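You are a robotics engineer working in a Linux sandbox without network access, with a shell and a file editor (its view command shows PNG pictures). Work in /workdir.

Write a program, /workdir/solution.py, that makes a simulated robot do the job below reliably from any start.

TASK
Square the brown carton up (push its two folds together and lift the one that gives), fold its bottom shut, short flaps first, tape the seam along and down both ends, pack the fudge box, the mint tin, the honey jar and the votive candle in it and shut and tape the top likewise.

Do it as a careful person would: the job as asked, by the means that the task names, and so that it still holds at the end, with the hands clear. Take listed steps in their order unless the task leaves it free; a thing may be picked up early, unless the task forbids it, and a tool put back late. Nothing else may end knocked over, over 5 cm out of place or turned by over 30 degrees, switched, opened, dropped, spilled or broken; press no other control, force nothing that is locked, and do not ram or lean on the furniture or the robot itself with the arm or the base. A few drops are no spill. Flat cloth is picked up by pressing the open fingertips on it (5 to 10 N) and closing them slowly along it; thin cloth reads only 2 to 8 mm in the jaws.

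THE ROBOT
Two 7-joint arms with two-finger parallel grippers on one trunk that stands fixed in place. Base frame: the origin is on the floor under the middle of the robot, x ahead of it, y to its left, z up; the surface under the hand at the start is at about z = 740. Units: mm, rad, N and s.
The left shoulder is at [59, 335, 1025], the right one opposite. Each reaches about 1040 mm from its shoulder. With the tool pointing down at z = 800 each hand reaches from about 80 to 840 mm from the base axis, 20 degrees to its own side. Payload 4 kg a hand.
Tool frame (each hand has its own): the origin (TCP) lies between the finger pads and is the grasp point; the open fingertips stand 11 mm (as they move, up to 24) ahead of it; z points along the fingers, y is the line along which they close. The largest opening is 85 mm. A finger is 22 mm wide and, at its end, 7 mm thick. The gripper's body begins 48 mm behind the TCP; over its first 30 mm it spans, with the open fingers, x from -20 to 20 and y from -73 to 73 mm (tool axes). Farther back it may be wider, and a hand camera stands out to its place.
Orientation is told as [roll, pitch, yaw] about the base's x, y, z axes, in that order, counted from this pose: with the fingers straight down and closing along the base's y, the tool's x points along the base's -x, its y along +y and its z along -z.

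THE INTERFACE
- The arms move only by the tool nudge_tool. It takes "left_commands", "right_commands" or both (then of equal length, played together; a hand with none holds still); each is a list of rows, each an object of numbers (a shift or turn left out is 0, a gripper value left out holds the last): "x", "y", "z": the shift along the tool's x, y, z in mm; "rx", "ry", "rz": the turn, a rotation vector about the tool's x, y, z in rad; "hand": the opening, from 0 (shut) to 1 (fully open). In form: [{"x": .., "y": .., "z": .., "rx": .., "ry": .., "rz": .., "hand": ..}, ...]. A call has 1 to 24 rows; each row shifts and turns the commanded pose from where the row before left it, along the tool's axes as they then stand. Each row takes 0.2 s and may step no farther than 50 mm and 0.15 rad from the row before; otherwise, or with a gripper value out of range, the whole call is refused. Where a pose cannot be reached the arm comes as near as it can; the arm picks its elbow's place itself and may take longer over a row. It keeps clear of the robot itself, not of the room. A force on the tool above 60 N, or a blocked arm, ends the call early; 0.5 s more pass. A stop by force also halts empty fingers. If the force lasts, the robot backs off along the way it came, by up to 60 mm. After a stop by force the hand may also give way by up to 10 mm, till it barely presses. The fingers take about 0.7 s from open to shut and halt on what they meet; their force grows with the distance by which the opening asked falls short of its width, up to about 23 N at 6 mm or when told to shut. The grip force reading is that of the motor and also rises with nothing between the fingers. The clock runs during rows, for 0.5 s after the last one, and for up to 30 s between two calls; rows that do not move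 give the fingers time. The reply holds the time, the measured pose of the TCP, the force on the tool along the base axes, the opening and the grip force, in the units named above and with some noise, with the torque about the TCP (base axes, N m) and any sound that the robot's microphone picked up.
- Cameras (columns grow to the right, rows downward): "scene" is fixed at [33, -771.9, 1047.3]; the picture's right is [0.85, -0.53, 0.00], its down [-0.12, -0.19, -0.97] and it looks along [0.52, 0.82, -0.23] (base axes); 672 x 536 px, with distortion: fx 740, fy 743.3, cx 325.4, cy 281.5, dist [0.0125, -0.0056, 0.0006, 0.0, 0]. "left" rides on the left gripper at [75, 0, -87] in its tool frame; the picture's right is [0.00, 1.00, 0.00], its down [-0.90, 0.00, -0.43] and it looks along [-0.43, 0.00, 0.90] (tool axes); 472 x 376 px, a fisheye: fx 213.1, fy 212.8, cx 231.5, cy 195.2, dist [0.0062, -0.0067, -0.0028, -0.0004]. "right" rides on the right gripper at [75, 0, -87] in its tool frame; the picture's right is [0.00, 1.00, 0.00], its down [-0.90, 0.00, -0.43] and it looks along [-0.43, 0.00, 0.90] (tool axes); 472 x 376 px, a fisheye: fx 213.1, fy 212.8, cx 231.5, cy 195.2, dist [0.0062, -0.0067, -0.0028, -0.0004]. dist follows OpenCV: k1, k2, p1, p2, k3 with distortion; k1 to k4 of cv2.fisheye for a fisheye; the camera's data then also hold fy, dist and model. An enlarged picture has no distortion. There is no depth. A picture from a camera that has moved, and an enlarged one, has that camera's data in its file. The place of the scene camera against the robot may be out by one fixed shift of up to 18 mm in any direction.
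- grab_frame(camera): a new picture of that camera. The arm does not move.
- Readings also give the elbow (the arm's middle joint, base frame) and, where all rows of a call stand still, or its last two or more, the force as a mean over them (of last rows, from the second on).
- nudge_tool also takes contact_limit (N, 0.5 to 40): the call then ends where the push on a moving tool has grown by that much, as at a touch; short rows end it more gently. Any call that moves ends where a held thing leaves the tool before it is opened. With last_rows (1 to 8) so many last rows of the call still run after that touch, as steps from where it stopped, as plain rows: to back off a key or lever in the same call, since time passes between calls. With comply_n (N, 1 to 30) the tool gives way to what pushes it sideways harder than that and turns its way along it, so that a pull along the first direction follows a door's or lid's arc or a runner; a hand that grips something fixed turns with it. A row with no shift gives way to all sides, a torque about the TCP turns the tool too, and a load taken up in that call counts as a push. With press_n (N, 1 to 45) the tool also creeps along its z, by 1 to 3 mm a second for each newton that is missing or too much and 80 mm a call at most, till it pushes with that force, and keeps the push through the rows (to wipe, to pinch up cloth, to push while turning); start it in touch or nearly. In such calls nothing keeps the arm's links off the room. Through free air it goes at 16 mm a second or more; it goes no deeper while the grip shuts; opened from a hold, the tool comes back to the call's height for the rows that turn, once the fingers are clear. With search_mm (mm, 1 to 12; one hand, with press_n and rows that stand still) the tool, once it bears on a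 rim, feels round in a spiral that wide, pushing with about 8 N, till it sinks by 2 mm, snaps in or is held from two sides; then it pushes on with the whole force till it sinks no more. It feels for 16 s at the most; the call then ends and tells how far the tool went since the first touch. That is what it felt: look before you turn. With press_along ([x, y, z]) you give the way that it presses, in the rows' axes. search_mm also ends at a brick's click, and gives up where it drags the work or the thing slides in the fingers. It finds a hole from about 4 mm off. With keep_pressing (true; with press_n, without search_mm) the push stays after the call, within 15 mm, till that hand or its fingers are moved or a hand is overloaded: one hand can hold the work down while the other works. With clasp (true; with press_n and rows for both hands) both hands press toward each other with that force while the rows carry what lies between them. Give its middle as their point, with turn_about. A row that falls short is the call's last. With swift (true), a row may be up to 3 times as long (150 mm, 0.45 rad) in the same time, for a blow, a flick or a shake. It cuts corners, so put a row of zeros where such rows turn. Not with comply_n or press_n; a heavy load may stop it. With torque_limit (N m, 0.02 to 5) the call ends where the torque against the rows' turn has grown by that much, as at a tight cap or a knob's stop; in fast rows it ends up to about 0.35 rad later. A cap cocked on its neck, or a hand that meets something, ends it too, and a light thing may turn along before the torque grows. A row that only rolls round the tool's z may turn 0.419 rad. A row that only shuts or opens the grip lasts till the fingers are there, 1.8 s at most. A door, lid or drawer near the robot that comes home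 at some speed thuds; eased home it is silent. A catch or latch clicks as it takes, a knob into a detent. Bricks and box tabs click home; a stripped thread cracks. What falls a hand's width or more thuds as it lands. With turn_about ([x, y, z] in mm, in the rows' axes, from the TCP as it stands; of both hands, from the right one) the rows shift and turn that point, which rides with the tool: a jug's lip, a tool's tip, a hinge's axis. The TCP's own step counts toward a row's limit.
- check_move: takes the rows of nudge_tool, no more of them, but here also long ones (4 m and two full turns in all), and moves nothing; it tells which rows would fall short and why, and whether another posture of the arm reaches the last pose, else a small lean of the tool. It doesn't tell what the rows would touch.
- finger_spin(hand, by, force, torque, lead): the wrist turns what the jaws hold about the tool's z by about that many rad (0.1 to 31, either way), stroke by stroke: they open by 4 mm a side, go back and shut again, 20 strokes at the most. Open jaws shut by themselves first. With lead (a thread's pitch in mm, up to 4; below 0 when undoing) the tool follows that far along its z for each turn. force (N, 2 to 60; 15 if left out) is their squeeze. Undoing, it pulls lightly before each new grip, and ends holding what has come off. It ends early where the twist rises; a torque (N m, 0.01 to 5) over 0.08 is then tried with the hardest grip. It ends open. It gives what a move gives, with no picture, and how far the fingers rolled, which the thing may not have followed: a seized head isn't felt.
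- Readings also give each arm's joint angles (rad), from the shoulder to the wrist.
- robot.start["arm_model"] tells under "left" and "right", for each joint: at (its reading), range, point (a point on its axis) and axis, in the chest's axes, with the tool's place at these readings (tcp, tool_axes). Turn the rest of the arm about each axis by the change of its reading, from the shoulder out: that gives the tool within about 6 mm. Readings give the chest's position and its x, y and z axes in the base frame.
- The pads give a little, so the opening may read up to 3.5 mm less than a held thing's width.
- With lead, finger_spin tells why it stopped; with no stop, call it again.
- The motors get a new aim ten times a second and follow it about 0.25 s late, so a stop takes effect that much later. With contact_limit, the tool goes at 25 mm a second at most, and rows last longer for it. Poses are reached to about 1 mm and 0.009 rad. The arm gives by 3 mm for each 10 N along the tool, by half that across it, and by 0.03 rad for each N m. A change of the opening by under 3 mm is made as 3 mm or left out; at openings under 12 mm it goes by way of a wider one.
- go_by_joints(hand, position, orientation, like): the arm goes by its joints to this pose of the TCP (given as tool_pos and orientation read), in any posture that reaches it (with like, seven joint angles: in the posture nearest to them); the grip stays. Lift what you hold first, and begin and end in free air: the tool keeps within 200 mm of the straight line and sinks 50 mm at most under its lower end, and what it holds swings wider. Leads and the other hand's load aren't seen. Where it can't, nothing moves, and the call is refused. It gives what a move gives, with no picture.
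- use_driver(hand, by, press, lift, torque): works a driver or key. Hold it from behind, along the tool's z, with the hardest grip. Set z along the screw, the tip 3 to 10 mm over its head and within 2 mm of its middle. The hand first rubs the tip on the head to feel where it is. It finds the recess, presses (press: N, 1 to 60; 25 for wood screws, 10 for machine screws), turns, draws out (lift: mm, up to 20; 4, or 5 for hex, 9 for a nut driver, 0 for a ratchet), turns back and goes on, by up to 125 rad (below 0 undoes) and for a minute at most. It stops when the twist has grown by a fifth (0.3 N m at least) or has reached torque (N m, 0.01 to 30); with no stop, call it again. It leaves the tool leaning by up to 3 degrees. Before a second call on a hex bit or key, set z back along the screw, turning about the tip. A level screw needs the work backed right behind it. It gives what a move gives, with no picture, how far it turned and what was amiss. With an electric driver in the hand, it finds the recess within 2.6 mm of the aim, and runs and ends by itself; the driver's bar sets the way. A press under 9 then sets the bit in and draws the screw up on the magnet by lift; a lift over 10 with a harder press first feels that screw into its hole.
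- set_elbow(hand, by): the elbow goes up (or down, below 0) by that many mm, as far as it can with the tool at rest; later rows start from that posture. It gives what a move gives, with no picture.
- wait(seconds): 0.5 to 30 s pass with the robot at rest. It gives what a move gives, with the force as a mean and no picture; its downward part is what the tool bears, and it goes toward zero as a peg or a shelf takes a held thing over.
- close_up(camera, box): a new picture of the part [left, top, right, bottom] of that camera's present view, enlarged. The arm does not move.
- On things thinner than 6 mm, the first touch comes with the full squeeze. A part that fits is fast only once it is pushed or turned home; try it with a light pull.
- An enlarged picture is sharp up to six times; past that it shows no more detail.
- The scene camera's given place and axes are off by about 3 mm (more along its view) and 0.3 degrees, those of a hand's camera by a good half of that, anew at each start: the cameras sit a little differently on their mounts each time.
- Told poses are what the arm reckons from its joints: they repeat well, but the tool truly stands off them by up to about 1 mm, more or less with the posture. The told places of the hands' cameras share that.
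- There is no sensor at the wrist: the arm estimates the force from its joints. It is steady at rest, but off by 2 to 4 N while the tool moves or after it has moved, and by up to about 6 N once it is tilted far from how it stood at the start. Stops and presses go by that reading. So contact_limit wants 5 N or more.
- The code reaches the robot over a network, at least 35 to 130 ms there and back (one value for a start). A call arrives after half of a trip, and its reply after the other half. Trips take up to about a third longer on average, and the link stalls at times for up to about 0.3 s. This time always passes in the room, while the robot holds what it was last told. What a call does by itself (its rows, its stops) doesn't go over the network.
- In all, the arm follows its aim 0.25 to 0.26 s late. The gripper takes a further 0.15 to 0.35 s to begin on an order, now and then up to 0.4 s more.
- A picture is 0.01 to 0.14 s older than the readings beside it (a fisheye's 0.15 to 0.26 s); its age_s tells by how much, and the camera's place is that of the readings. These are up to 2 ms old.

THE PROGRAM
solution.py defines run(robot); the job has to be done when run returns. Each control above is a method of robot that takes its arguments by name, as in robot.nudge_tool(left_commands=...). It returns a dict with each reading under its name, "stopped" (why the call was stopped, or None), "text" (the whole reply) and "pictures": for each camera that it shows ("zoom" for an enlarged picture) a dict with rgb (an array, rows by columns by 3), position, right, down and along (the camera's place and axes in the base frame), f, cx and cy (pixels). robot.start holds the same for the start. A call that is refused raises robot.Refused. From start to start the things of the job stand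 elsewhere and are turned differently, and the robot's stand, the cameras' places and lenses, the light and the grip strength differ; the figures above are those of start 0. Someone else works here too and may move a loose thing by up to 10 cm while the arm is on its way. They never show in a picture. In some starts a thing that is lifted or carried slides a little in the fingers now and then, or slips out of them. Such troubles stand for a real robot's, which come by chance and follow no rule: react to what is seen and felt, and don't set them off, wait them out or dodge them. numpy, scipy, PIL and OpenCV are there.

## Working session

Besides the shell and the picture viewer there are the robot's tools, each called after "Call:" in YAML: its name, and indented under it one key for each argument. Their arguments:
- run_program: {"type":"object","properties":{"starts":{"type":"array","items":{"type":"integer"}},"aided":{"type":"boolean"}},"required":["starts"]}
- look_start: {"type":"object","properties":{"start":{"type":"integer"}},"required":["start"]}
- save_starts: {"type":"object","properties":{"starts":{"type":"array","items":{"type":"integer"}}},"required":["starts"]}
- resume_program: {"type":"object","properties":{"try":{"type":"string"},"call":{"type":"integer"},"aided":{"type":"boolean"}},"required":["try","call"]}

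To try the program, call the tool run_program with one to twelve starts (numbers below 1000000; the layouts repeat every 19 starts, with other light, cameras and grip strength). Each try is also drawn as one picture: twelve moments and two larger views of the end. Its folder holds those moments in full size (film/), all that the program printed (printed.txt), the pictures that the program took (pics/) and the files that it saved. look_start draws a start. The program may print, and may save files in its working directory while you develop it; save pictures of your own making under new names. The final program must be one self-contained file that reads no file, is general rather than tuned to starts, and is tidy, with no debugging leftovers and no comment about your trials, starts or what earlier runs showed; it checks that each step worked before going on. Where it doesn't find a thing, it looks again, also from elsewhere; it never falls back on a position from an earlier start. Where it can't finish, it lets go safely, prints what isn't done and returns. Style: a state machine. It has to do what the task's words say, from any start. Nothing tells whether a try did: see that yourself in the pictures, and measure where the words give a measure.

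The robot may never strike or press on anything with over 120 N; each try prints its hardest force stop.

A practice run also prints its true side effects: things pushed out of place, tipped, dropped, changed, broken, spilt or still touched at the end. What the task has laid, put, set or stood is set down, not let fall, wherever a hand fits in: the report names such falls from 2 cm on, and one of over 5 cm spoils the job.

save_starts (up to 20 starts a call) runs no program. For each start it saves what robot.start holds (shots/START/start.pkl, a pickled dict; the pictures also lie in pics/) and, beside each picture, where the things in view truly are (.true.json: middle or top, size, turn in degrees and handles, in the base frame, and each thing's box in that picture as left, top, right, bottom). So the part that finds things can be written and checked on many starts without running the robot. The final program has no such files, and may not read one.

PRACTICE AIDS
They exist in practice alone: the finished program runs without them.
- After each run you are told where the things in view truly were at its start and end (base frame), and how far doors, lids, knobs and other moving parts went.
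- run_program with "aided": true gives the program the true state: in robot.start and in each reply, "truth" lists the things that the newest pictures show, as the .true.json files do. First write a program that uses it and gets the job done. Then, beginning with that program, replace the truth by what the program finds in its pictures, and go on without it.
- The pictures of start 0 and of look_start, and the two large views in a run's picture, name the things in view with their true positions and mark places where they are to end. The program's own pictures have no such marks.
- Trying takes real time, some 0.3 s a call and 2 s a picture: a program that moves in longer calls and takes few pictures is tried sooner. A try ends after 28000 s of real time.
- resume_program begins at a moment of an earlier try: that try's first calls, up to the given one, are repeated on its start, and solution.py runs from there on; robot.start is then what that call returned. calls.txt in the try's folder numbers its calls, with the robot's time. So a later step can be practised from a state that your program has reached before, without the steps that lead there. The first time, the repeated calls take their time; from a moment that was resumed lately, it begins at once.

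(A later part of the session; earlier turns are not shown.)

Call:
run_program:
  starts: [50,51,52,53,54,55,56,58,59,62,65,66]

```text
start 50: the program ran to its end; ended at 765 s after 399 calls; force stops 0; side effects: none; picture: runs/064_start50/film.png
truly, at the start (base frame, mm): brown carton middle [538.0, -158.0, 742.0], turned -90.0 degrees; fudge box middle [675.0, 30.0, 755.0], turned -12.0 degrees; brown carton inside top [493.0, -158.0, 818.0], turned -90.0 degrees; mint tin middle [417.0, 68.0, 752.0], turned -161.0 degrees; honey jar middle [363.0, -56.0, 761.0], turned 69.0 degrees; votive candle middle [446.0, 232.0, 759.0], turned -146.0 degrees; brown carton back bottom flap middle [448.0, -308.0, 751.0], turned to 0.0 degrees (shut 90.0, open 0.0); brown carton back wall middle [537.0, -308.0, 751.0], turned to 178.0 degrees (shut 90.0, open 0.0); brown carton right bottom flap middle [452.0, -343.0, 744.0], turned to -0.0 degrees (shut 90.0, open 0.0); brown carton right wall middle [537.0, -344.0, 744.0], turned to 2.0 degrees (shut 90.0, open 0.0); brown carton front bottom flap middle [449.0, -158.0, 742.0], turned to 0.0 degrees (shut 90.0, open 0.0); brown carton left bottom flap middle [453.0, -123.0, 748.0], turned to 0.0 degrees (shut 90.0, open 0.0); brown carton back top flap middle [626.0, -309.0, 751.0], turned to 0.0 degrees (shut 90.0, open 0.0); brown carton left wall middle [538.0, -123.0, 748.0], turned to 2.0 degrees (shut 90.0, open 0.0); brown carton right top flap middle [622.0, -344.0, 744.0], turned to -0.0 degrees (shut 90.0, open 0.0); brown carton front top flap middle [627.0, -159.0, 742.0], turned to 0.0 degrees (shut 90.0, open 0.0)
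truly, at the end (base frame, mm): brown carton middle [521.0, -256.0, 792.0], turned -91.0 degrees; green tape gun middle [516.0, -512.0, 769.0], turned 8.0 degrees; brown carton right top flap middle [442.0, -332.0, 839.0], turned to 90.7 degrees (shut 90.0, open 0.0); brown carton left top flap middle [447.0, -185.0, 839.0], turned to 90.8 degrees (shut 90.0, open 0.0); brown carton right wall middle [443.0, -371.0, 792.0], turned to 87.4 degrees (shut 90.0, open 0.0); brown carton left wall middle [446.0, -147.0, 792.0], turned to 87.4 degrees (shut 90.0, open 0.0); brown carton back top flap middle [406.0, -262.0, 843.0], turned to 90.2 degrees (shut 90.0, open 0.0); brown carton front top flap middle [483.0, -256.0, 843.0], turned to 90.3 degrees (shut 90.0, open 0.0)
truly, parts that move: brown carton back bottom flap turns from 90 (shut) to 0 (open) degrees: 0 at the start, 0 to 90.4 on the way, 90 at the end; brown carton back wall turns from 90 (shut) to 0 (open) degrees: 178 at the start, 45 to 178 on the way, 92.6 at the end; brown carton right bottom flap turns from 90 (shut) to 0 (open) degrees: -0 at the start, -0 to 153.5 on the way, 89.7 at the end; brown carton right wall turns from 90 (shut) to 0 (open) degrees: 2 at the start, 2 to 135 on the way, 87.4 at the end; brown carton front bottom flap turns from 90 (shut) to 0 (open) degrees: 0 at the start, 0 to 90.4 on the way, 90 at the end; brown carton left bottom flap turns from 90 (shut) to 0 (open) degrees: 0 at the start, 0 to 152.6 on the way, 89.7 at the end; brown carton back top flap turns from 90 (shut) to 0 (open) degrees: 0 at the start, 0 to 90.3 on the way, 90.2 at the end; brown carton left wall turns from 90 (shut) to 0 (open) degrees: 2 at the start, 2 to 135 on the way, 87.4 at the end
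pack (top): the fudge box slipped out of the left hand
pack (top): the votive candle met something on its way into the carton
pack (top): the votive candle has been moved
The carton is packed and taped.

start 51: the program ran to its end; ended at 861 s after 445 calls; force stops 0; side effects: none; picture: runs/064_start51/film.png
truly, at the start (base frame, mm): brown carton middle [344.0, -186.0, 742.0], turned -71.0 degrees; fudge box middle [607.0, 204.0, 755.0], turned -28.0 degrees; brown carton inside top [301.0, -200.0, 818.0], turned -71.0 degrees; mint tin middle [345.0, 160.0, 752.0], turned -91.0 degrees; honey jar middle [438.0, 36.0, 761.0], turned -8.0 degrees; votive candle middle [536.0, -82.0, 759.0], turned 161.0 degrees; brown carton right top flap middle [483.0, -334.0, 744.0], turned to -0.0 degrees (shut 90.0, open 0.0); brown carton back top flap middle [476.0, -299.0, 751.0], turned to 0.0 degrees (shut 90.0, open 0.0); brown carton back wall middle [392.0, -328.0, 751.0], turned to 178.0 degrees (shut 90.0, open 0.0); brown carton right wall middle [403.0, -361.0, 744.0], turned to 2.0 degrees (shut 90.0, open 0.0); green tape gun middle [430.0, -526.0, 769.0], turned 24.0 degrees; brown carton right bottom flap middle [322.0, -388.0, 744.0], turned to -0.0 degrees (shut 90.0, open 0.0); brown carton back bottom flap middle [307.0, -356.0, 751.0], turned to 0.0 degrees (shut 90.0, open 0.0); brown carton front top flap middle [428.0, -157.0, 742.0], turned to 0.0 degrees (shut 90.0, open 0.0); leaflet middle [721.0, -124.0, 873.0], turned -98.0 degrees; brown carton left top flap middle [413.0, -125.0, 748.0], turned to 0.0 degrees (shut 90.0, open 0.0)
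truly, at the end (base frame, mm): brown carton middle [488.0, -262.0, 792.0], turned -89.0 degrees; green tape gun middle [447.0, -525.0, 769.0], turned 24.0 degrees; brown carton right top flap middle [411.0, -341.0, 839.0], turned to 90.6 degrees (shut 90.0, open 0.0); brown carton right wall middle [413.0, -379.0, 792.0], turned to 87.5 degrees (shut 90.0, open 0.0); brown carton left top flap middle [411.0, -193.0, 837.0], turned to 92.6 degrees (shut 90.0, open 0.0); brown carton left wall middle [409.0, -155.0, 792.0], turned to 87.5 degrees (shut 90.0, open 0.0); brown carton back top flap middle [373.0, -271.0, 843.0], turned to 90.2 degrees (shut 90.0, open 0.0); brown carton front top flap middle [450.0, -263.0, 843.0], turned to 90.4 degrees (shut 90.0, open 0.0); brown carton back wall middle [334.0, -272.0, 792.0], turned to 92.5 degrees (shut 90.0, open 0.0)
truly, parts that move: brown carton right top flap turns from 90 (shut) to 0 (open) degrees: -0 at the start, -0 to 150.6 on the way, 90.6 at the end; brown carton back top flap turns from 90 (shut) to 0 (open) degrees: 0 at the start, 0 to 90.4 on the way, 90.2 at the end; brown carton back wall turns from 90 (shut) to 0 (open) degrees: 178 at the start, 45 to 178 on the way, 92.5 at the end; brown carton right wall turns from 90 (shut) to 0 (open) degrees: 2 at the start, 2 to 135 on the way, 87.5 at the end; brown carton right bottom flap turns from 90 (shut) to 0 (open) degrees: -0 at the start, -0 to 151.6 on the way, 89.7 at the end; brown carton back bottom flap turns from 90 (shut) to 0 (open) degrees: 0 at the start, 0 to 90.3 on the way, 90 at the end; brown carton front top flap turns from 90 (shut) to 0 (open) degrees: 0 at the start, 0 to 90.4 on the way, 90.4 at the end; brown carton left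 top flap turns from 90 (shut) to 0 (open) degrees: 0 at the start, 0 to 153.8 on the way, 92.6 at the end
tape (bottom): the tape gun slipped out of the right hand
spot_gun (bottom): the tape gun does not lie where it did
tape (top): the tape gun slipped out of the right hand
spot_gun (top): the tape gun does not lie where it did
The carton is packed and taped.

start 52: the program ran to its end; ended at 618 s after 324 calls; force stops 0; side effects: favor carton front top is still touched; favor gun is still touched; picture: runs/064_start52/film.png
truly, at the start (base frame, mm): brown carton middle [324.0, -94.0, 742.0], turned -72.0 degrees; fudge box middle [590.0, 67.0, 755.0], turned 159.0 degrees; brown carton inside top [281.0, -107.0, 818.0], turned -72.0 degrees; mint tin middle [319.0, 152.0, 752.0], turned 27.0 degrees; honey jar middle [421.0, 112.0, 761.0], turned -176.0 degrees; votive candle middle [372.0, 280.0, 759.0], turned -97.0 degrees; leaflet middle [670.0, -221.0, 873.0], turned -87.0 degrees; brown carton back top flap middle [454.0, -209.0, 751.0], turned to 0.0 degrees (shut 90.0, open 0.0); brown carton right top flap middle [461.0, -243.0, 744.0], turned to -0.0 degrees (shut 90.0, open 0.0); brown carton back wall middle [370.0, -236.0, 751.0], turned to 178.0 degrees (shut 90.0, open 0.0); brown carton front top flap middle [408.0, -66.0, 742.0], turned to 0.0 degrees (shut 90.0, open 0.0); brown carton right wall middle [381.0, -270.0, 744.0], turned to 2.0 degrees (shut 90.0, open 0.0); brown carton left top flap middle [394.0, -34.0, 748.0], turned to 0.0 degrees (shut 90.0, open 0.0); brown carton left wall middle [313.0, -60.0, 748.0], turned to 2.0 degrees (shut 90.0, open 0.0); brown carton back bottom flap middle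 [285.0, -263.0, 751.0], turned to 0.0 degrees (shut 90.0, open 0.0); brown carton right bottom flap middle [300.0, -296.0, 744.0], turned to -0.0 degrees (shut 90.0, open 0.0)
truly, at the end (base frame, mm): brown carton middle [463.0, -212.0, 792.0], turned -88.0 degrees; fudge box middle [349.0, -209.0, 761.0], turned 94.0 degrees; brown carton inside top [386.0, -214.0, 748.0], turned -88.0 degrees; mint tin middle [371.0, -286.0, 760.0], turned 166.0 degrees; honey jar middle [422.0, -194.0, 766.0], turned 152.0 degrees; votive candle middle [422.0, -245.0, 766.0], turned 12.0 degrees; brown carton left top flap middle [386.0, -144.0, 838.0], turned to 91.9 degrees (shut 90.0, open 0.0); brown carton front top flap middle [425.0, -213.0, 843.0], turned to 90.4 degrees (shut 90.0, open 0.0); brown carton left wall middle [383.0, -106.0, 792.0], turned to 87.5 degrees (shut 90.0, open 0.0); green tape gun middle [379.0, -24.0, 1050.0], turned -89.0 degrees; brown carton left bottom flap middle [386.0, -144.0, 745.0], turned to 89.7 degrees (shut 90.0, open 0.0); brown carton back top flap middle [348.0, -222.0, 843.0], turned to 90.2 degrees (shut 90.0, open 0.0); brown carton front bottom flap middle [425.0, -213.0, 742.0], turned to 90.0 degrees (shut 90.0, open 0.0); brown carton right top flap middle [387.0, -291.0, 839.0], turned to 90.6 degrees (shut 90.0, open 0.0); brown carton back wall middle [310.0, -223.0, 792.0], turned to 92.5 degrees (shut 90.0, open 0.0); brown carton back bottom flap middle [348.0, -222.0, 742.0], turned to 90.0 degrees (shut 90.0, open 0.0)
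truly, parts that move: brown carton back top flap turns from 90 (shut) to 0 (open) degrees: 0 at the start, 0 to 90.4 on the way, 90.2 at the end; brown carton right top flap turns from 90 (shut) to 0 (open) degrees: -0 at the start, -0 to 150.5 on the way, 90.6 at the end; brown carton back wall turns from 90 (shut) to 0 (open) degrees: 178 at the start, 45 to 178 on the way, 92.5 at the end; brown carton front top flap turns from 90 (shut) to 0 (open) degrees: 0 at the start, 0 to 90.4 on the way, 90.4 at the end; brown carton right wall turns from 90 (shut) to 0 (open) degrees: 2 at the start, 2 to 135 on the way, 87.4 at the end; brown carton left top flap turns from 90 (shut) to 0 (open) degrees: 0 at the start, 0 to 152.8 on the way, 91.9 at the end; brown carton left wall turns from 90 (shut) to 0 (open) degrees: 2 at the start, 2 to 135 on the way, 87.5 at the end; brown carton back bottom flap turns from 90 (shut) to 0 (open) degrees: 0 at the start, 0 to 90.3 on the way, 90 at the end
tape (top): right hand out of reach, approached as far as the arm can: row 1 (row 1: the arm would meet the other arm; short by 11.0 mm and 0.035 rad)
letting go: right hand out of reach, approached as far as the arm can: row 1 (row 1: the arm would meet the other arm; short by 13.0 mm and 0.017 rad)
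Not done: tape the top

start 53: the program ran to its end; ended at 672 s after 351 calls; force stops 0; side effects: none; picture: runs/064_start53/film.png
truly, at the start (base frame, mm): brown carton middle [485.0, -156.0, 742.0], turned -80.0 degrees; fudge box middle [581.0, 67.0, 755.0], turned 152.0 degrees; brown carton inside top [441.0, -164.0, 818.0], turned -80.0 degrees; mint tin middle [319.0, 51.0, 752.0], turned -99.0 degrees; honey jar middle [428.0, 45.0, 761.0], turned -162.0 degrees; votive candle middle [312.0, 131.0, 759.0], turned 59.0 degrees; brown carton back wall middle [512.0, -304.0, 751.0], turned to 178.0 degrees (shut 90.0, open 0.0); brown carton back top flap middle [599.0, -288.0, 751.0], turned to 0.0 degrees (shut 90.0, open 0.0); brown carton right bottom flap middle [434.0, -354.0, 744.0], turned to -0.0 degrees (shut 90.0, open 0.0); green tape gun middle [425.0, -534.0, 769.0], turned 15.0 degrees; brown carton back bottom flap middle [424.0, -320.0, 751.0], turned to 0.0 degrees (shut 90.0, open 0.0); leaflet middle [798.0, -253.0, 873.0], turned -75.0 degrees; brown carton left top flap middle [562.0, -107.0, 748.0], turned to 0.0 degrees (shut 90.0, open 0.0); brown carton front top flap middle [572.0, -140.0, 742.0], turned to 0.0 degrees (shut 90.0, open 0.0); brown carton left wall middle [478.0, -122.0, 748.0], turned to 2.0 degrees (shut 90.0, open 0.0); brown carton front bottom flap middle [397.0, -172.0, 742.0], turned to 0.0 degrees (shut 90.0, open 0.0)
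truly, at the end (base frame, mm): brown carton middle [521.0, -192.0, 792.0], turned -88.0 degrees; green tape gun middle [430.0, -537.0, 769.0], turned 14.0 degrees; brown carton right top flap middle [445.0, -271.0, 839.0], turned to 90.7 degrees (shut 90.0, open 0.0); brown carton right wall middle [448.0, -310.0, 792.0], turned to 87.4 degrees (shut 90.0, open 0.0); brown carton left top flap middle [443.0, -124.0, 837.0], turned to 93.1 degrees (shut 90.0, open 0.0); brown carton left wall middle [440.0, -86.0, 792.0], turned to 87.4 degrees (shut 90.0, open 0.0); brown carton back top flap middle [406.0, -202.0, 843.0], turned to 90.2 degrees (shut 90.0, open 0.0); brown carton front top flap middle [483.0, -193.0, 843.0], turned to 90.4 degrees (shut 90.0, open 0.0); brown carton back wall middle [368.0, -204.0, 792.0], turned to 92.6 degrees (shut 90.0, open 0.0)
truly, parts that move: brown carton back wall turns from 90 (shut) to 0 (open) degrees: 178 at the start, 45 to 178 on the way, 92.6 at the end; brown carton back top flap turns from 90 (shut) to 0 (open) degrees: 0 at the start, 0 to 90.4 on the way, 90.2 at the end; brown carton right bottom flap turns from 90 (shut) to 0 (open) degrees: -0 at the start, -0 to 152.4 on the way, 89.7 at the end; brown carton back bottom flap turns from 90 (shut) to 0 (open) degrees: 0 at the start, 0 to 90.4 on the way, 90 at the end; brown carton left top flap turns from 90 (shut) to 0 (open) degrees: 0 at the start, -0.1 to 154.5 on the way, 93.1 at the end; brown carton front top flap turns from 90 (shut) to 0 (open) degrees: 0 at the start, 0 to 90.4 on the way, 90.4 at the end; brown carton left wall turns from 90 (shut) to 0 (open) degrees: 2 at the start, 2 to 135 on the way, 87.4 at the end; brown carton front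 bottom flap turns from 90 (shut) to 0 (open) degrees: 0 at the start, 0 to 90.4 on the way, 90 at the end
stand_up (bottom): the carton is not where the hands expect it
The carton is packed and taped.

start 54: the program ran to its end; ended at 545 s after 311 calls; force stops 0; side effects: none; picture: runs/064_start54/film.png
truly, at the start (base frame, mm): brown carton middle [445.0, -203.0, 742.0], turned -88.0 degrees; fudge box middle [530.0, 53.0, 755.0], turned -156.0 degrees; brown carton inside top [401.0, -205.0, 818.0], turned -88.0 degrees; mint tin middle [419.0, 113.0, 752.0], turned 61.0 degrees; honey jar middle [504.0, 241.0, 761.0], turned -96.0 degrees; votive candle middle [416.0, -25.0, 759.0], turned 36.0 degrees; brown carton back top flap middle [540.0, -350.0, 751.0], turned to 0.0 degrees (shut 90.0, open 0.0); brown carton back wall middle [451.0, -353.0, 751.0], turned to 178.0 degrees (shut 90.0, open 0.0); brown carton back bottom flap middle [362.0, -356.0, 751.0], turned to 0.0 degrees (shut 90.0, open 0.0); green tape gun middle [464.0, -574.0, 769.0], turned -1.0 degrees; leaflet middle [706.0, -241.0, 873.0], turned -90.0 degrees; brown carton front top flap middle [534.0, -200.0, 742.0], turned to 0.0 degrees (shut 90.0, open 0.0); brown carton left top flap middle [529.0, -165.0, 748.0], turned to 0.0 degrees (shut 90.0, open 0.0); brown carton left wall middle [444.0, -168.0, 748.0], turned to 2.0 degrees (shut 90.0, open 0.0); brown carton front bottom flap middle [356.0, -207.0, 742.0], turned to 0.0 degrees (shut 90.0, open 0.0); brown carton left bottom flap middle [359.0, -171.0, 748.0], turned to 0.0 degrees (shut 90.0, open 0.0)
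truly, at the end (base frame, mm): brown carton middle [493.0, -225.0, 792.0], turned -89.0 degrees; fudge box middle [380.0, -221.0, 761.0], turned 91.0 degrees; brown carton inside top [416.0, -226.0, 748.0], turned -89.0 degrees; mint tin middle [401.0, -296.0, 760.0], turned -164.0 degrees; honey jar middle [455.0, -208.0, 767.0], turned -149.0 degrees; votive candle middle [451.0, -256.0, 766.0], turned 55.0 degrees; brown carton right top flap middle [417.0, -341.0, 877.0], turned to -0.0 degrees (shut 90.0, open 0.0); brown carton back top flap middle [340.0, -233.0, 881.0], turned to 0.9 degrees (shut 90.0, open 0.0); brown carton front top flap middle [493.0, -225.0, 881.0], turned to 0.1 degrees (shut 90.0, open 0.0); brown carton left top flap middle [415.0, -117.0, 877.0], turned to 0.0 degrees (shut 90.0, open 0.0); brown carton right wall middle [417.0, -341.0, 792.0], turned to 87.4 degrees (shut 90.0, open 0.0); brown carton back wall middle [339.0, -233.0, 792.0], turned to 92.6 degrees (shut 90.0, open 0.0); brown carton right bottom flap middle [415.0, -303.0, 746.0], turned to 89.9 degrees (shut 90.0, open 0.0); brown carton left wall middle [415.0, -117.0, 792.0], turned to 87.4 degrees (shut 90.0, open 0.0); brown carton back bottom flap middle [377.0, -233.0, 742.0], turned to 90.2 degrees (shut 90.0, open 0.0); brown carton front bottom flap middle [455.0, -226.0, 742.0], turned to 90.2 degrees (shut 90.0, open 0.0)
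truly, parts that move: brown carton back top flap turns from 90 (shut) to 0 (open) degrees: 0 at the start, 0 to 2.1 on the way, 0.9 at the end; brown carton back wall turns from 90 (shut) to 0 (open) degrees: 178 at the start, 45 to 178 on the way, 92.6 at the end; brown carton back bottom flap turns from 90 (shut) to 0 (open) degrees: 0 at the start, 0 to 90.4 on the way, 90.2 at the end; brown carton front top flap turns from 90 (shut) to 0 (open) degrees: 0 at the start, 0 to 1.6 on the way, 0.1 at the end; brown carton left top flap turns from 90 (shut) to 0 (open) degrees: 0 at the start, 0 to 0 on the way, 0 at the end; brown carton left wall turns from 90 (shut) to 0 (open) degrees: 2 at the start, 2 to 135 on the way, 87.4 at the end; brown carton front bottom flap turns from 90 (shut) to 0 (open) degrees: 0 at the start, 0 to 90.4 on the way, 90.2 at the end; brown carton left bottom flap turns from 90 (shut) to 0 (open) degrees: 0 at the start, 0 to 152.1 on the way, 89.9 at the end
fold_short (top): left hand out of reach, approached as far as the arm can: row 1 (row 1: joint 1 at its end (1 is at the shoulder); short by 11.0 mm and 0.07 rad)
fold_short (top): left hand out of reach, approached as far as the arm can: row 1 (row 1: joint 1 at its end (1 is at the shoulder); short by 11.0 mm and 0.07 rad)
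fold_short (top): left hand out of reach, approached as far as the arm can: row 1 (row 1: joint 1 at its end (1 is at the shoulder); short by 12.0 mm and 0.07 rad)
fold_short (top): left hand out of reach, approached as far as the arm can: row 1 (row 1: joint 1 at its end (1 is at the shoulder); short by 11.0 mm and 0.07 rad)
fold_short (top): left hand out of reach, approached as far as the arm can: row 1 (row 1: joint 1 at its end (1 is at the shoulder); short by 11.0 mm and 0.07 rad)
fold_short (top): left hand out of reach, approached as far as the arm can: row 1 (row 1: joint 1 at its end (1 is at the shoulder); short by 12.0 mm and 0.07 rad)
fold_short (top): left hand out of reach, approached as far as the arm can: row 7 (row 7: joint 1 at its end (1 is at the shoulder); short by 22.0 mm and 0.14 rad)
Not done: fold the top shut, tape the top

start 55: the program ran to its end; ended at 223 s after 124 calls; force stops 0; side effects: none; picture: runs/064_start55/film.png
truly, at the start (base frame, mm): brown carton middle [444.0, -214.0, 742.0], turned -93.0 degrees; fudge box middle [352.0, 119.0, 755.0], turned -146.0 degrees; brown carton inside top [400.0, -211.0, 818.0], turned -93.0 degrees; mint tin middle [416.0, -1.0, 752.0], turned -93.0 degrees; honey jar middle [381.0, 242.0, 761.0], turned 90.0 degrees; votive candle middle [523.0, 44.0, 759.0], turned 50.0 degrees; brown carton back top flap middle [524.0, -369.0, 751.0], turned to 0.0 degrees (shut 90.0, open 0.0); brown carton back wall middle [435.0, -364.0, 751.0], turned to 178.0 degrees (shut 90.0, open 0.0); green tape gun middle [446.0, -563.0, 769.0], turned 19.0 degrees; brown carton back bottom flap middle [347.0, -358.0, 751.0], turned to 0.0 degrees (shut 90.0, open 0.0);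 brown carton front top flap middle [533.0, -219.0, 742.0], turned to 0.0 degrees (shut 90.0, open 0.0); brown carton left top flap middle [531.0, -184.0, 748.0], turned to 0.0 degrees (shut 90.0, open 0.0); brown carton left wall middle [446.0, -179.0, 748.0], turned to 2.0 degrees (shut 90.0, open 0.0); brown carton front bottom flap middle [356.0, -209.0, 742.0], turned to 0.0 degrees (shut 90.0, open 0.0); brown carton left bottom flap middle [361.0, -174.0, 748.0], turned to 0.0 degrees (shut 90.0, open 0.0)
truly, at the end (base frame, mm): brown carton middle [364.0, -179.0, 866.0], turned -88.0 degrees; fudge box middle [352.0, 119.0, 755.0], turned -146.0 degrees; brown carton inside top [441.0, -176.0, 911.0], turned -88.0 degrees; mint tin middle [416.0, -1.0, 752.0], turned -93.0 degrees; honey jar middle [381.0, 242.0, 761.0], turned 90.0 degrees; votive candle middle [523.0, 44.0, 759.0], turned 50.0 degrees; brown carton right wall middle [445.0, -291.0, 866.0], turned to 87.4 degrees (shut 90.0, open 0.0); green tape gun middle [544.0, -439.0, 769.0], turned 148.0 degrees; brown carton right bottom flap middle [445.0, -253.0, 912.0], turned to 91.8 degrees (shut 90.0, open 0.0); brown carton right top flap middle [445.0, -290.0, 782.0], turned to 1.5 degrees (shut 90.0, open 0.0); brown carton back bottom flap middle [489.0, -181.0, 942.0], turned to 50.0 degrees (shut 90.0, open 0.0); brown carton back wall middle [518.0, -180.0, 866.0], turned to 92.6 degrees (shut 90.0, open 0.0); brown carton front bottom flap middle [394.0, -178.0, 941.0], turned to 51.1 degrees (shut 90.0, open 0.0); brown carton back top flap middle [518.0, -180.0, 778.0], turned to 0.9 degrees (shut 90.0, open 0.0); brown carton front top flap middle [365.0, -179.0, 778.0], turned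 to 0.6 degrees (shut 90.0, open 0.0); brown carton left bottom flap middle [437.0, -106.0, 912.0], turned to 91.7 degrees (shut 90.0, open 0.0)
truly, parts that move: brown carton back top flap turns from 90 (shut) to 0 (open) degrees: 0 at the start, 0 to 1.1 on the way, 0.9 at the end; brown carton back wall turns from 90 (shut) to 0 (open) degrees: 178 at the start, 45 to 178 on the way, 92.6 at the end; brown carton back bottom flap turns from 90 (shut) to 0 (open) degrees: 0 at the start, 0 to 88.6 on the way, 50 at the end; brown carton front top flap turns from 90 (shut) to 0 (open) degrees: 0 at the start, 0 to 1.8 on the way, 0.6 at the end; brown carton left top flap turns from 90 (shut) to 0 (open) degrees: 0 at the start, 0 to 0 on the way, 0 at the end; brown carton left wall turns from 90 (shut) to 0 (open) degrees: 2 at the start, 2 to 135 on the way, 87.4 at the end; brown carton front bottom flap turns from 90 (shut) to 0 (open) degrees: 0 at the start, 0 to 90.3 on the way, 51.1 at the end; brown carton left bottom flap turns from 90 (shut) to 0 (open) degrees: 0 at the start, 0 to 152.3 on the way, 91.7 at the end
tape (bottom): the tape gun slipped out of the right hand
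spot_gun (bottom): the tape gun does not lie where it did
topple_gun (bottom): right hand out of reach, approached as far as the arm can: row 1 (row 1: joint 6 at its end (1 is at the shoulder); short by 14.0 mm and 0.0 rad)
letting go: right hand out of reach, approached as far as the arm can: row 3 (row 3: joint 6 at its end (1 is at the shoulder); short by 23.0 mm and 0.017 rad)
Not done: tape the bottom, turn the carton over, pack the fudge box, pack the mint tin, pack the honey jar, pack the votive candle, fold the top shut, tape the top

start 56: the program ran to its end; ended at 592 s after 360 calls; force stops 0; side effects: none; picture: runs/064_start56/film.png
truly, at the start (base frame, mm): brown carton middle [426.0, -175.0, 742.0], turned -100.0 degrees; fudge box middle [563.0, 183.0, 755.0], turned -95.0 degrees; brown carton inside top [382.0, -167.0, 818.0], turned -100.0 degrees; mint tin middle [288.0, 199.0, 752.0], turned -7.0 degrees; honey jar middle [516.0, 86.0, 761.0], turned 23.0 degrees; votive candle middle [509.0, -9.0, 759.0], turned 11.0 degrees; brown carton back top flap middle [488.0, -338.0, 751.0], turned to 0.0 degrees (shut 90.0, open 0.0); leaflet middle [729.0, -200.0, 873.0], turned -90.0 degrees; brown carton front top flap middle [513.0, -190.0, 742.0], turned to 0.0 degrees (shut 90.0, open 0.0); brown carton back wall middle [400.0, -323.0, 751.0], turned to 178.0 degrees (shut 90.0, open 0.0); brown carton left top flap middle [515.0, -155.0, 748.0], turned to 0.0 degrees (shut 90.0, open 0.0); brown carton left wall middle [432.0, -140.0, 748.0], turned to 2.0 degrees (shut 90.0, open 0.0); brown carton back bottom flap middle [313.0, -308.0, 751.0], turned to 0.0 degrees (shut 90.0, open 0.0); green tape gun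 middle [389.0, -541.0, 769.0], turned 10.0 degrees; brown carton front bottom flap middle [338.0, -160.0, 742.0], turned to 0.0 degrees (shut 90.0, open 0.0); brown carton left bottom flap middle [348.0, -126.0, 748.0], turned to 0.0 degrees (shut 90.0, open 0.0)
truly, at the end (base frame, mm): brown carton middle [514.0, -218.0, 792.0], turned -90.0 degrees; fudge box middle [407.0, -210.0, 761.0], turned -91.0 degrees; brown carton inside top [438.0, -218.0, 748.0], turned -90.0 degrees; mint tin middle [302.0, -95.0, 752.0], turned -103.0 degrees; honey jar middle [516.0, 86.0, 761.0], turned 23.0 degrees; votive candle middle [509.0, -9.0, 759.0], turned 11.0 degrees; green tape gun middle [392.0, -541.0, 769.0], turned 10.0 degrees; brown carton right top flap middle [438.0, -333.0, 877.0], turned to 0.1 degrees (shut 90.0, open 0.0); brown carton right wall middle [438.0, -334.0, 792.0], turned to 87.5 degrees (shut 90.0, open 0.0); brown carton back top flap middle [362.0, -225.0, 881.0], turned to 1.3 degrees (shut 90.0, open 0.0); brown carton right bottom flap middle [436.0, -295.0, 746.0], turned to 90.0 degrees (shut 90.0, open 0.0); brown carton back wall middle [361.0, -225.0, 792.0], turned to 92.5 degrees (shut 90.0, open 0.0); brown carton front top flap middle [514.0, -218.0, 881.0], turned to 0.4 degrees (shut 90.0, open 0.0)
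truly, parts that move: brown carton back top flap turns from 90 (shut) to 0 (open) degrees: 0 at the start, 0 to 2.2 on the way, 1.3 at the end; brown carton front top flap turns from 90 (shut) to 0 (open) degrees: 0 at the start, 0 to 1.5 on the way, 0.4 at the end; brown carton back wall turns from 90 (shut) to 0 (open) degrees: 178 at the start, 45 to 178 on the way, 92.5 at the end; brown carton left top flap turns from 90 (shut) to 0 (open) degrees: 0 at the start, 0 to 0.1 on the way, 0.1 at the end; brown carton left wall turns from 90 (shut) to 0 (open) degrees: 2 at the start, 2 to 135 on the way, 87.5 at the end; brown carton back bottom flap turns from 90 (shut) to 0 (open) degrees: 0 at the start, 0 to 90.4 on the way, 90.3 at the end; brown carton front bottom flap turns from 90 (shut) to 0 (open) degrees: 0 at the start, 0 to 90.3 on the way, 90.3 at the end; brown carton left bottom flap turns from 90 (shut) to 0 (open) degrees: 0 at the start, 0 to 150.2 on the way, 89.9 at the end
stand_up (bottom): the carton is not where the hands expect it
stand_up (bottom): the carton is not where the hands expect it
stand_up (bottom): the carton is not where the hands expect it
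pack (top): the mint tin slipped out of the right hand
pack (top): the mint tin is not where it was
pack (top): the mint tin is not where it was
pack (top): the mint tin is not where it was
pack (top): the mint tin is not where it was
pack (top): the mint tin is not where it was
pack (top): the mint tin is not where it was
Not done: pack the mint tin, pack the honey jar, pack the votive candle, fold the top shut, tape the top

start 58: the program ran to its end; ended at 729 s after 379 calls; force stops 0; side effects: none; picture: runs/064_start58/film.png
truly, at the start (base frame, mm): brown carton middle [387.0, -66.0, 742.0], turned -114.0 degrees; fudge box middle [497.0, 124.0, 755.0], turned 94.0 degrees; brown carton inside top [347.0, -48.0, 818.0], turned -114.0 degrees; mint tin middle [487.0, 236.0, 752.0], turned 107.0 degrees; honey jar middle [610.0, 76.0, 761.0], turned 104.0 degrees; votive candle middle [394.0, 161.0, 759.0], turned -100.0 degrees; brown carton back top flap middle [408.0, -239.0, 751.0], turned to 0.0 degrees (shut 90.0, open 0.0); brown carton back wall middle [326.0, -203.0, 751.0], turned to 178.0 degrees (shut 90.0, open 0.0); brown carton front top flap middle [469.0, -102.0, 742.0], turned to 0.0 degrees (shut 90.0, open 0.0); brown carton left top flap middle [479.0, -69.0, 748.0], turned to 0.0 degrees (shut 90.0, open 0.0); brown carton left wall middle [402.0, -34.0, 748.0], turned to 2.0 degrees (shut 90.0, open 0.0); brown carton back bottom flap middle [245.0, -167.0, 751.0], turned to 0.0 degrees (shut 90.0, open 0.0); brown carton front bottom flap middle [306.0, -30.0, 742.0], turned to 0.0 degrees (shut 90.0, open 0.0); brown carton left bottom flap middle [324.0, 0.0, 748.0], turned to 0.0 degrees (shut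 90.0, open 0.0); brown carton right bottom flap middle [235.0, -201.0, 744.0], turned to -0.0 degrees (shut 90.0, open 0.0); leaflet middle [761.0, -134.0, 873.0], turned -90.0 degrees
truly, at the end (base frame, mm): brown carton middle [523.0, -191.0, 792.0], turned -88.0 degrees; green tape gun middle [425.0, -519.0, 769.0], turned 8.0 degrees; brown carton right top flap middle [448.0, -271.0, 839.0], turned to 90.6 degrees (shut 90.0, open 0.0); brown carton left top flap middle [445.0, -124.0, 838.0], turned to 91.7 degrees (shut 90.0, open 0.0); brown carton right wall middle [451.0, -309.0, 792.0], turned to 87.6 degrees (shut 90.0, open 0.0); brown carton left wall middle [442.0, -86.0, 792.0], turned to 87.6 degrees (shut 90.0, open 0.0); brown carton back top flap middle [408.0, -202.0, 843.0], turned to 90.2 degrees (shut 90.0, open 0.0); brown carton front top flap middle [485.0, -193.0, 843.0], turned to 90.4 degrees (shut 90.0, open 0.0); brown carton back wall middle [370.0, -203.0, 792.0], turned to 92.4 degrees (shut 90.0, open 0.0)
truly, parts that move: brown carton back top flap turns from 90 (shut) to 0 (open) degrees: 0 at the start, 0 to 90.4 on the way, 90.2 at the end; brown carton back wall turns from 90 (shut) to 0 (open) degrees: 178 at the start, 45 to 178 on the way, 92.4 at the end; brown carton front top flap turns from 90 (shut) to 0 (open) degrees: 0 at the start, 0 to 90.4 on the way, 90.4 at the end; brown carton left top flap turns from 90 (shut) to 0 (open) degrees: 0 at the start, 0 to 152.3 on the way, 91.7 at the end; brown carton left wall turns from 90 (shut) to 0 (open) degrees: 2 at the start, 2 to 135 on the way, 87.6 at the end; brown carton back bottom flap turns from 90 (shut) to 0 (open) degrees: 0 at the start, 0 to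 90.4 on the way, 90 at the end; brown carton front bottom flap turns from 90 (shut) to 0 (open) degrees: 0 at the start, 0 to 90.4 on the way, 90 at the end; brown carton left bottom flap turns from 90 (shut) to 0 (open) degrees: 0 at the start, 0 to 151.3 on the way, 89.7 at the end
tape (bottom): the tape gun slipped out of the right hand
spot_gun (bottom): the tape gun does not lie where it did
The carton is packed and taped.

start 59: the program ran to its end; ended at 753 s after 419 calls; force stops 5, the hardest at 65 N; side effects: none; picture: runs/064_start59/film.png
truly, at the start (base frame, mm): brown carton middle [543.0, -250.0, 742.0], turned -78.0 degrees; fudge box middle [636.0, 8.0, 755.0], turned -19.0 degrees; brown carton inside top [499.0, -259.0, 818.0], turned -78.0 degrees; mint tin middle [429.0, 150.0, 752.0], turned -139.0 degrees; honey jar middle [517.0, -81.0, 761.0], turned -180.0 degrees; votive candle middle [418.0, -17.0, 759.0], turned 120.0 degrees; brown carton back bottom flap middle [487.0, -415.0, 751.0], turned to 0.0 degrees (shut 90.0, open 0.0); brown carton right bottom flap middle [498.0, -449.0, 744.0], turned to -0.0 degrees (shut 90.0, open 0.0); brown carton back wall middle [574.0, -397.0, 751.0], turned to 178.0 degrees (shut 90.0, open 0.0); brown carton right wall middle [581.0, -431.0, 744.0], turned to 2.0 degrees (shut 90.0, open 0.0); brown carton front bottom flap middle [456.0, -269.0, 742.0], turned to 0.0 degrees (shut 90.0, open 0.0); brown carton left wall middle [536.0, -216.0, 748.0], turned to 2.0 degrees (shut 90.0, open 0.0); brown carton back top flap middle [661.0, -378.0, 751.0], turned to 0.0 degrees (shut 90.0, open 0.0); brown carton left bottom flap middle [453.0, -233.0, 748.0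], turned to 0.0 degrees (shut 90.0, open 0.0); brown carton right top flap middle [664.0, -414.0, 744.0], turned to -0.0 degrees (shut 90.0, open 0.0); brown carton left top flap middle [619.0, -198.0, 748.0], turned to 0.0 degrees (shut 90.0, open 0.0)
truly, at the end (base frame, mm): brown carton middle [493.0, -280.0, 792.0], turned -91.0 degrees; honey jar middle [468.0, -263.0, 766.0], turned 51.0 degrees; votive candle middle [464.0, -312.0, 766.0], turned 145.0 degrees; brown carton back top flap middle [344.0, -280.0, 881.0], turned to 8.2 degrees (shut 90.0, open 0.0); brown carton front top flap middle [482.0, -280.0, 880.0], turned to 15.6 degrees (shut 90.0, open 0.0); brown carton right top flap middle [413.0, -354.0, 844.0], turned to 82.1 degrees (shut 90.0, open 0.0); brown carton back wall middle [339.0, -280.0, 792.0], turned to 91.7 degrees (shut 90.0, open 0.0); brown carton left top flap middle [419.0, -206.0, 835.0], turned to 95.7 degrees (shut 90.0, open 0.0); brown carton right wall middle [413.0, -392.0, 792.0], turned to 88.3 degrees (shut 90.0, open 0.0); brown carton left wall middle [418.0, -168.0, 792.0], turned to 88.3 degrees (shut 90.0, open 0.0); brown carton back bottom flap middle [377.0, -281.0, 742.0], turned to 90.0 degrees (shut 90.0, open 0.0); brown carton front bottom flap middle [454.0, -279.0, 742.0], turned to 90.0 degrees (shut 90.0, open 0.0); leaflet middle [796.0, -278.0, 873.0], turned -77.0 degrees; green tape gun middle [469.0, -647.0, 769.0], turned -2.0 degrees
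truly, parts that move: brown carton back bottom flap turns from 90 (shut) to 0 (open) degrees: 0 at the start, 0 to 90.4 on the way, 90 at the end; brown carton right bottom flap turns from 90 (shut) to 0 (open) degrees: -0 at the start, -0 to 151.5 on the way, 89.7 at the end; brown carton back wall turns from 90 (shut) to 0 (open) degrees: 178 at the start, 45 to 178 on the way, 91.7 at the end; brown carton right wall turns from 90 (shut) to 0 (open) degrees: 2 at the start, 2 to 135 on the way, 88.3 at the end; brown carton front bottom flap turns from 90 (shut) to 0 (open) degrees: 0 at the start, 0 to 90.4 on the way, 90 at the end; brown carton left wall turns from 90 (shut) to 0 (open) degrees: 2 at the start, 2 to 135 on the way, 88.3 at the end; brown carton back top flap turns from 90 (shut) to 0 (open) degrees: 0 at the start, 0 to 15.9 on the way, 8.2 at the end; brown carton left bottom flap turns from 90 (shut) to 0 (open) degrees: 0 at the start, 0 to 153.5 on the way, 89.7 at the end
pack (top): the votive candle met something on its way into the carton
fold_long (top): stopped in row 8 (right hand): the force on the tool passed its limit at 63 N (the readings are from after the stop); the commanded pose is now the measured one
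fold_long (top): stopped in row 8 (right hand): the force on the tool passed its limit at 63 N (the readings are from after the stop); the commanded pose is now the measured one
fold_long (top): stopped in row 8 (right hand): the force on the tool passed its limit at 65 N (the readings are from after the stop); the commanded pose is now the measured one
fold_long (top): stopped in row 8 (right hand): the force on the tool passed its limit at 64 N (the readings are from after the stop); the commanded pose is now the measured one
fold_long (top): stopped in row 9 (right hand): the force on the tool passed its limit at 63 N (the readings are from after the stop); the commanded pose is now the measured one
fold_long (top): stopped in row 12 (right hand): the arm was blocked; the commanded pose is now the measured one
fold_long (top): the carton is not where the hands expect it
Not done: fold the top shut, tape the top

start 62: the program ran to its end; ended at 681 s after 336 calls; force stops 0; side effects: none; picture: runs/064_start62/film.png
truly, at the start (base frame, mm): brown carton middle [417.0, -267.0, 742.0], turned -86.0 degrees; fudge box middle [464.0, -42.0, 755.0], turned 66.0 degrees; brown carton inside top [372.0, -270.0, 818.0], turned -86.0 degrees; mint tin middle [452.0, 122.0, 752.0], turned -136.0 degrees; honey jar middle [294.0, -90.0, 761.0], turned 102.0 degrees; votive candle middle [295.0, 16.0, 759.0], turned 15.0 degrees; brown carton back wall middle [427.0, -417.0, 751.0], turned to 178.0 degrees (shut 90.0, open 0.0); brown carton left wall middle [414.0, -232.0, 748.0], turned to 2.0 degrees (shut 90.0, open 0.0); brown carton back top flap middle [516.0, -410.0, 751.0], turned to 0.0 degrees (shut 90.0, open 0.0); brown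 carton left bottom flap middle [329.0, -238.0, 748.0], turned to 0.0 degrees (shut 90.0, open 0.0); brown carton back bottom flap middle [339.0, -423.0, 751.0], turned to 0.0 degrees (shut 90.0, open 0.0); brown carton left top flap middle [499.0, -226.0, 748.0], turned to 0.0 degrees (shut 90.0, open 0.0); green tape gun middle [454.0, -636.0, 769.0], turned 5.0 degrees; brown carton front bottom flap middle [328.0, -273.0, 742.0], turned to 0.0 degrees (shut 90.0, open 0.0); brown carton front top flap middle [505.0, -261.0, 742.0], turned to 0.0 degrees (shut 90.0, open 0.0)
truly, at the end (base frame, mm): brown carton middle [542.0, -245.0, 792.0], turned -90.0 degrees; green tape gun middle [471.0, -638.0, 769.0], turned 4.0 degrees; brown carton right top flap middle [464.0, -323.0, 839.0], turned to 90.6 degrees (shut 90.0, open 0.0); brown carton left top flap middle [466.0, -175.0, 837.0], turned to 92.7 degrees (shut 90.0, open 0.0); brown carton right wall middle [466.0, -361.0, 792.0], turned to 87.4 degrees (shut 90.0, open 0.0); brown carton left wall middle [464.0, -137.0, 792.0], turned to 87.4 degrees (shut 90.0, open 0.0); brown carton back top flap middle [426.0, -253.0, 843.0], turned to 90.2 degrees (shut 90.0, open 0.0); brown carton front top flap middle [503.0, -246.0, 843.0], turned to 90.4 degrees (shut 90.0, open 0.0)
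truly, parts that move: brown carton back wall turns from 90 (shut) to 0 (open) degrees: 178 at the start, 45 to 178 on the way, 92.6 at the end; brown carton left wall turns from 90 (shut) to 0 (open) degrees: 2 at the start, 2 to 135 on the way, 87.4 at the end; brown carton back top flap turns from 90 (shut) to 0 (open) degrees: 0 at the start, -0.1 to 90.3 on the way, 90.2 at the end; brown carton left bottom flap turns from 90 (shut) to 0 (open) degrees: 0 at the start, 0 to 154.4 on the way, 89.7 at the end; brown carton back bottom flap turns from 90 (shut) to 0 (open) degrees: 0 at the start, 0 to 90.3 on the way, 90 at the end; brown carton left top flap turns from 90 (shut) to 0 (open) degrees: 0 at the start, 0 to 154.1 on the way, 92.7 at the end; brown carton front bottom flap turns from 90 (shut) to 0 (open) degrees: 0 at the start, 0 to 90.4 on the way, 90 at the end; brown carton front top flap turns from 90 (shut) to 0 (open) degrees: 0 at the start, -1.2 to 90.4 on the way, 90.4 at the end
The carton is packed and taped.

start 65: the program ran to its end; ended at 378 s after 222 calls; force stops 0; side effects: none; picture: runs/064_start65/film.png
truly, at the start (base frame, mm): brown carton middle [385.0, -75.0, 742.0], turned -90.0 degrees; fudge box middle [570.0, 153.0, 755.0], turned -160.0 degrees; brown carton inside top [340.0, -75.0, 818.0], turned -90.0 degrees; mint tin middle [381.0, 174.0, 752.0], turned -168.0 degrees; honey jar middle [494.0, 275.0, 761.0], turned 158.0 degrees; votive candle middle [243.0, 197.0, 759.0], turned -108.0 degrees; brown carton back top flap middle [474.0, -225.0, 751.0], turned to 0.0 degrees (shut 90.0, open 0.0); brown carton back wall middle [385.0, -225.0, 751.0], turned to 178.0 degrees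 (shut 90.0, open 0.0); leaflet middle [729.0, -150.0, 873.0], turned -90.0 degrees; brown carton front top flap middle [474.0, -75.0, 742.0], turned to 0.0 degrees (shut 90.0, open 0.0); brown carton left top flap middle [470.0, -40.0, 748.0], turned to 0.0 degrees (shut 90.0, open 0.0); brown carton back bottom flap middle [296.0, -225.0, 751.0], turned to 0.0 degrees (shut 90.0, open 0.0); brown carton left wall middle [385.0, -40.0, 748.0], turned to 2.0 degrees (shut 90.0, open 0.0); brown carton front bottom flap middle [296.0, -75.0, 742.0], turned to 0.0 degrees (shut 90.0, open 0.0); green tape gun middle [389.0, -491.0, 769.0], turned 10.0 degrees; brown carton left bottom flap middle [300.0, -40.0, 748.0], turned to 0.0 degrees (shut 90.0, open 0.0)
truly, at the end (base frame, mm): brown carton middle [487.0, -210.0, 792.0], turned -102.0 degrees; fudge box middle [406.0, -55.0, 755.0], turned 172.0 degrees; brown carton inside top [412.0, -194.0, 748.0], turned -102.0 degrees; mint tin middle [381.0, 174.0, 752.0], turned -168.0 degrees; honey jar middle [494.0, 275.0, 761.0], turned 158.0 degrees; votive candle middle [243.0, 197.0, 759.0], turned -108.0 degrees; brown carton left top flap middle [434.0, -87.0, 877.0], turned to -1.4 degrees (shut 90.0, open 0.0); brown carton back top flap middle [336.0, -185.0, 881.0], turned to 1.3 degrees (shut 90.0, open 0.0); brown carton left wall middle [434.0, -88.0, 792.0], turned to 87.4 degrees (shut 90.0, open 0.0); brown carton front top flap middle [487.0, -210.0, 881.0], turned to 0.4 degrees (shut 90.0, open 0.0); brown carton back wall middle [335.0, -185.0, 792.0], turned to 92.6 degrees (shut 90.0, open 0.0); brown carton left bottom flap middle [428.0, -125.0, 746.0], turned to 89.9 degrees (shut 90.0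, open 0.0); brown carton right top flap middle [389.0, -307.0, 877.0], turned to -0.0 degrees (shut 90.0, open 0.0); brown carton back bottom flap middle [373.0, -193.0, 742.0], turned to 90.2 degrees (shut 90.0, open 0.0); brown carton front bottom flap middle [450.0, -202.0, 742.0], turned to 90.2 degrees (shut 90.0, open 0.0); brown carton right wall middle [388.0, -307.0, 792.0], turned to 87.4 degrees (shut 90.0, open 0.0)
truly, parts that move: brown carton back top flap turns from 90 (shut) to 0 (open) degrees: 0 at the start, 0 to 2.2 on the way, 1.3 at the end; brown carton back wall turns from 90 (shut) to 0 (open) degrees: 178 at the start, 45 to 178 on the way, 92.6 at the end; brown carton front top flap turns from 90 (shut) to 0 (open) degrees: 0 at the start, 0 to 1.3 on the way, 0.4 at the end; brown carton left top flap turns from 90 (shut) to 0 (open) degrees: 0 at the start, -3 to 0.1 on the way, -1.4 at the end; brown carton back bottom flap turns from 90 (shut) to 0 (open) degrees: 0 at the start, 0 to 90.4 on the way, 90.2 at the end; brown carton left wall turns from 90 (shut) to 0 (open) degrees: 2 at the start, 2 to 135 on the way, 87.4 at the end; brown carton front bottom flap turns from 90 (shut) to 0 (open) degrees: 0 at the start, 0 to 90.4 on the way, 90.2 at the end; brown carton left bottom flap turns from 90 (shut) to 0 (open) degrees: 0 at the start, 0 to 153.4 on the way, 89.9 at the end
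pack (top): the fudge box slipped out of the left hand
pack (top): the fudge box is not where it was
pack (top): the fingers met something at the fudge box
pack (top): the fingers met something at the fudge box
pack (top): the fingers met something at the fudge box
pack (top): the fingers met something at the fudge box
pack (top): the fingers met something at the fudge box
Not done: pack the fudge box, pack the mint tin, pack the honey jar, pack the votive candle, fold the top shut, tape the top

start 66: the program ran to its end; ended at 679 s after 375 calls; force stops 0; side effects: none; picture: runs/064_start66/film.png
truly, at the start (base frame, mm): brown carton middle [566.0, 84.0, 742.0], turned -95.0 degrees; fudge box middle [519.0, 400.0, 755.0], turned -129.0 degrees; brown carton inside top [522.0, 88.0, 818.0], turned -95.0 degrees; mint tin middle [371.0, 146.0, 752.0], turned 138.0 degrees; honey jar middle [661.0, 246.0, 761.0], turned 72.0 degrees; votive candle middle [583.0, 252.0, 759.0], turned 179.0 degrees; brown carton back bottom flap middle [465.0, -58.0, 751.0], turned to 0.0 degrees (shut 90.0, open 0.0); brown carton right bottom flap middle [466.0, -94.0, 744.0], turned to -0.0 degrees (shut 90.0, open 0.0); brown carton back wall middle [554.0, -66.0, 751.0], turned to 178.0 degrees (shut 90.0, open 0.0); brown carton front bottom flap middle [478.0, 91.0, 742.0], turned to 0.0 degrees (shut 90.0, open 0.0); brown carton back top flap middle [642.0, -73.0, 751.0], turned to 0.0 degrees (shut 90.0, open 0.0); brown carton left bottom flap middle [484.0, 126.0, 748.0], turned to 0.0 degrees (shut 90.0, open 0.0); brown carton left wall middle [569.0, 119.0, 748.0], turned to 2.0 degrees (shut 90.0, open 0.0); brown carton front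 top flap middle [655.0, 77.0, 742.0], turned to 0.0 degrees (shut 90.0, open 0.0); brown carton left top flap middle [654.0, 112.0, 748.0], turned to 0.0 degrees (shut 90.0, open 0.0); leaflet middle [809.0, -126.0, 873.0], turned -90.0 degrees
truly, at the end (base frame, mm): brown carton middle [522.0, -163.0, 792.0], turned -89.0 degrees; green tape gun middle [527.0, -407.0, 769.0], turned 24.0 degrees; brown carton left top flap middle [445.0, -94.0, 839.0], turned to 90.7 degrees (shut 90.0, open 0.0); brown carton right top flap middle [446.0, -241.0, 839.0], turned to 90.6 degrees (shut 90.0, open 0.0); brown carton left wall middle [443.0, -56.0, 792.0], turned to 87.4 degrees (shut 90.0, open 0.0); brown carton right wall middle [448.0, -279.0, 792.0], turned to 87.4 degrees (shut 90.0, open 0.0); brown carton back top flap middle [407.0, -172.0, 843.0], turned to 90.2 degrees (shut 90.0, open 0.0); brown carton front top flap middle [484.0, -164.0, 843.0], turned to 90.3 degrees (shut 90.0, open 0.0)
truly, parts that move: brown carton back bottom flap turns from 90 (shut) to 0 (open) degrees: 0 at the start, 0 to 90.3 on the way, 90 at the end; brown carton right bottom flap turns from 90 (shut) to 0 (open) degrees: -0 at the start, -0 to 151.4 on the way, 89.7 at the end; brown carton back wall turns from 90 (shut) to 0 (open) degrees: 178 at the start, 45 to 178 on the way, 92.6 at the end; brown carton front bottom flap turns from 90 (shut) to 0 (open) degrees: 0 at the start, 0 to 90.4 on the way, 90 at the end; brown carton back top flap turns from 90 (shut) to 0 (open) degrees: 0 at the start, -0.2 to 90.4 on the way, 90.2 at the end; brown carton left bottom flap turns from 90 (shut) to 0 (open) degrees: 0 at the start, 0 to 153.7 on the way, 89.7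 at the end; brown carton left wall turns from 90 (shut) to 0 (open) degrees: 2 at the start, 2 to 135 on the way, 87.4 at the end; brown carton front top flap turns from 90 (shut) to 0 (open) degrees: 0 at the start, 0 to 90.3 on the way, 90.3 at the end
pack (top): the mint tin has been moved
pack (top): the mint tin slipped out of the left hand
The carton is packed and taped.
```

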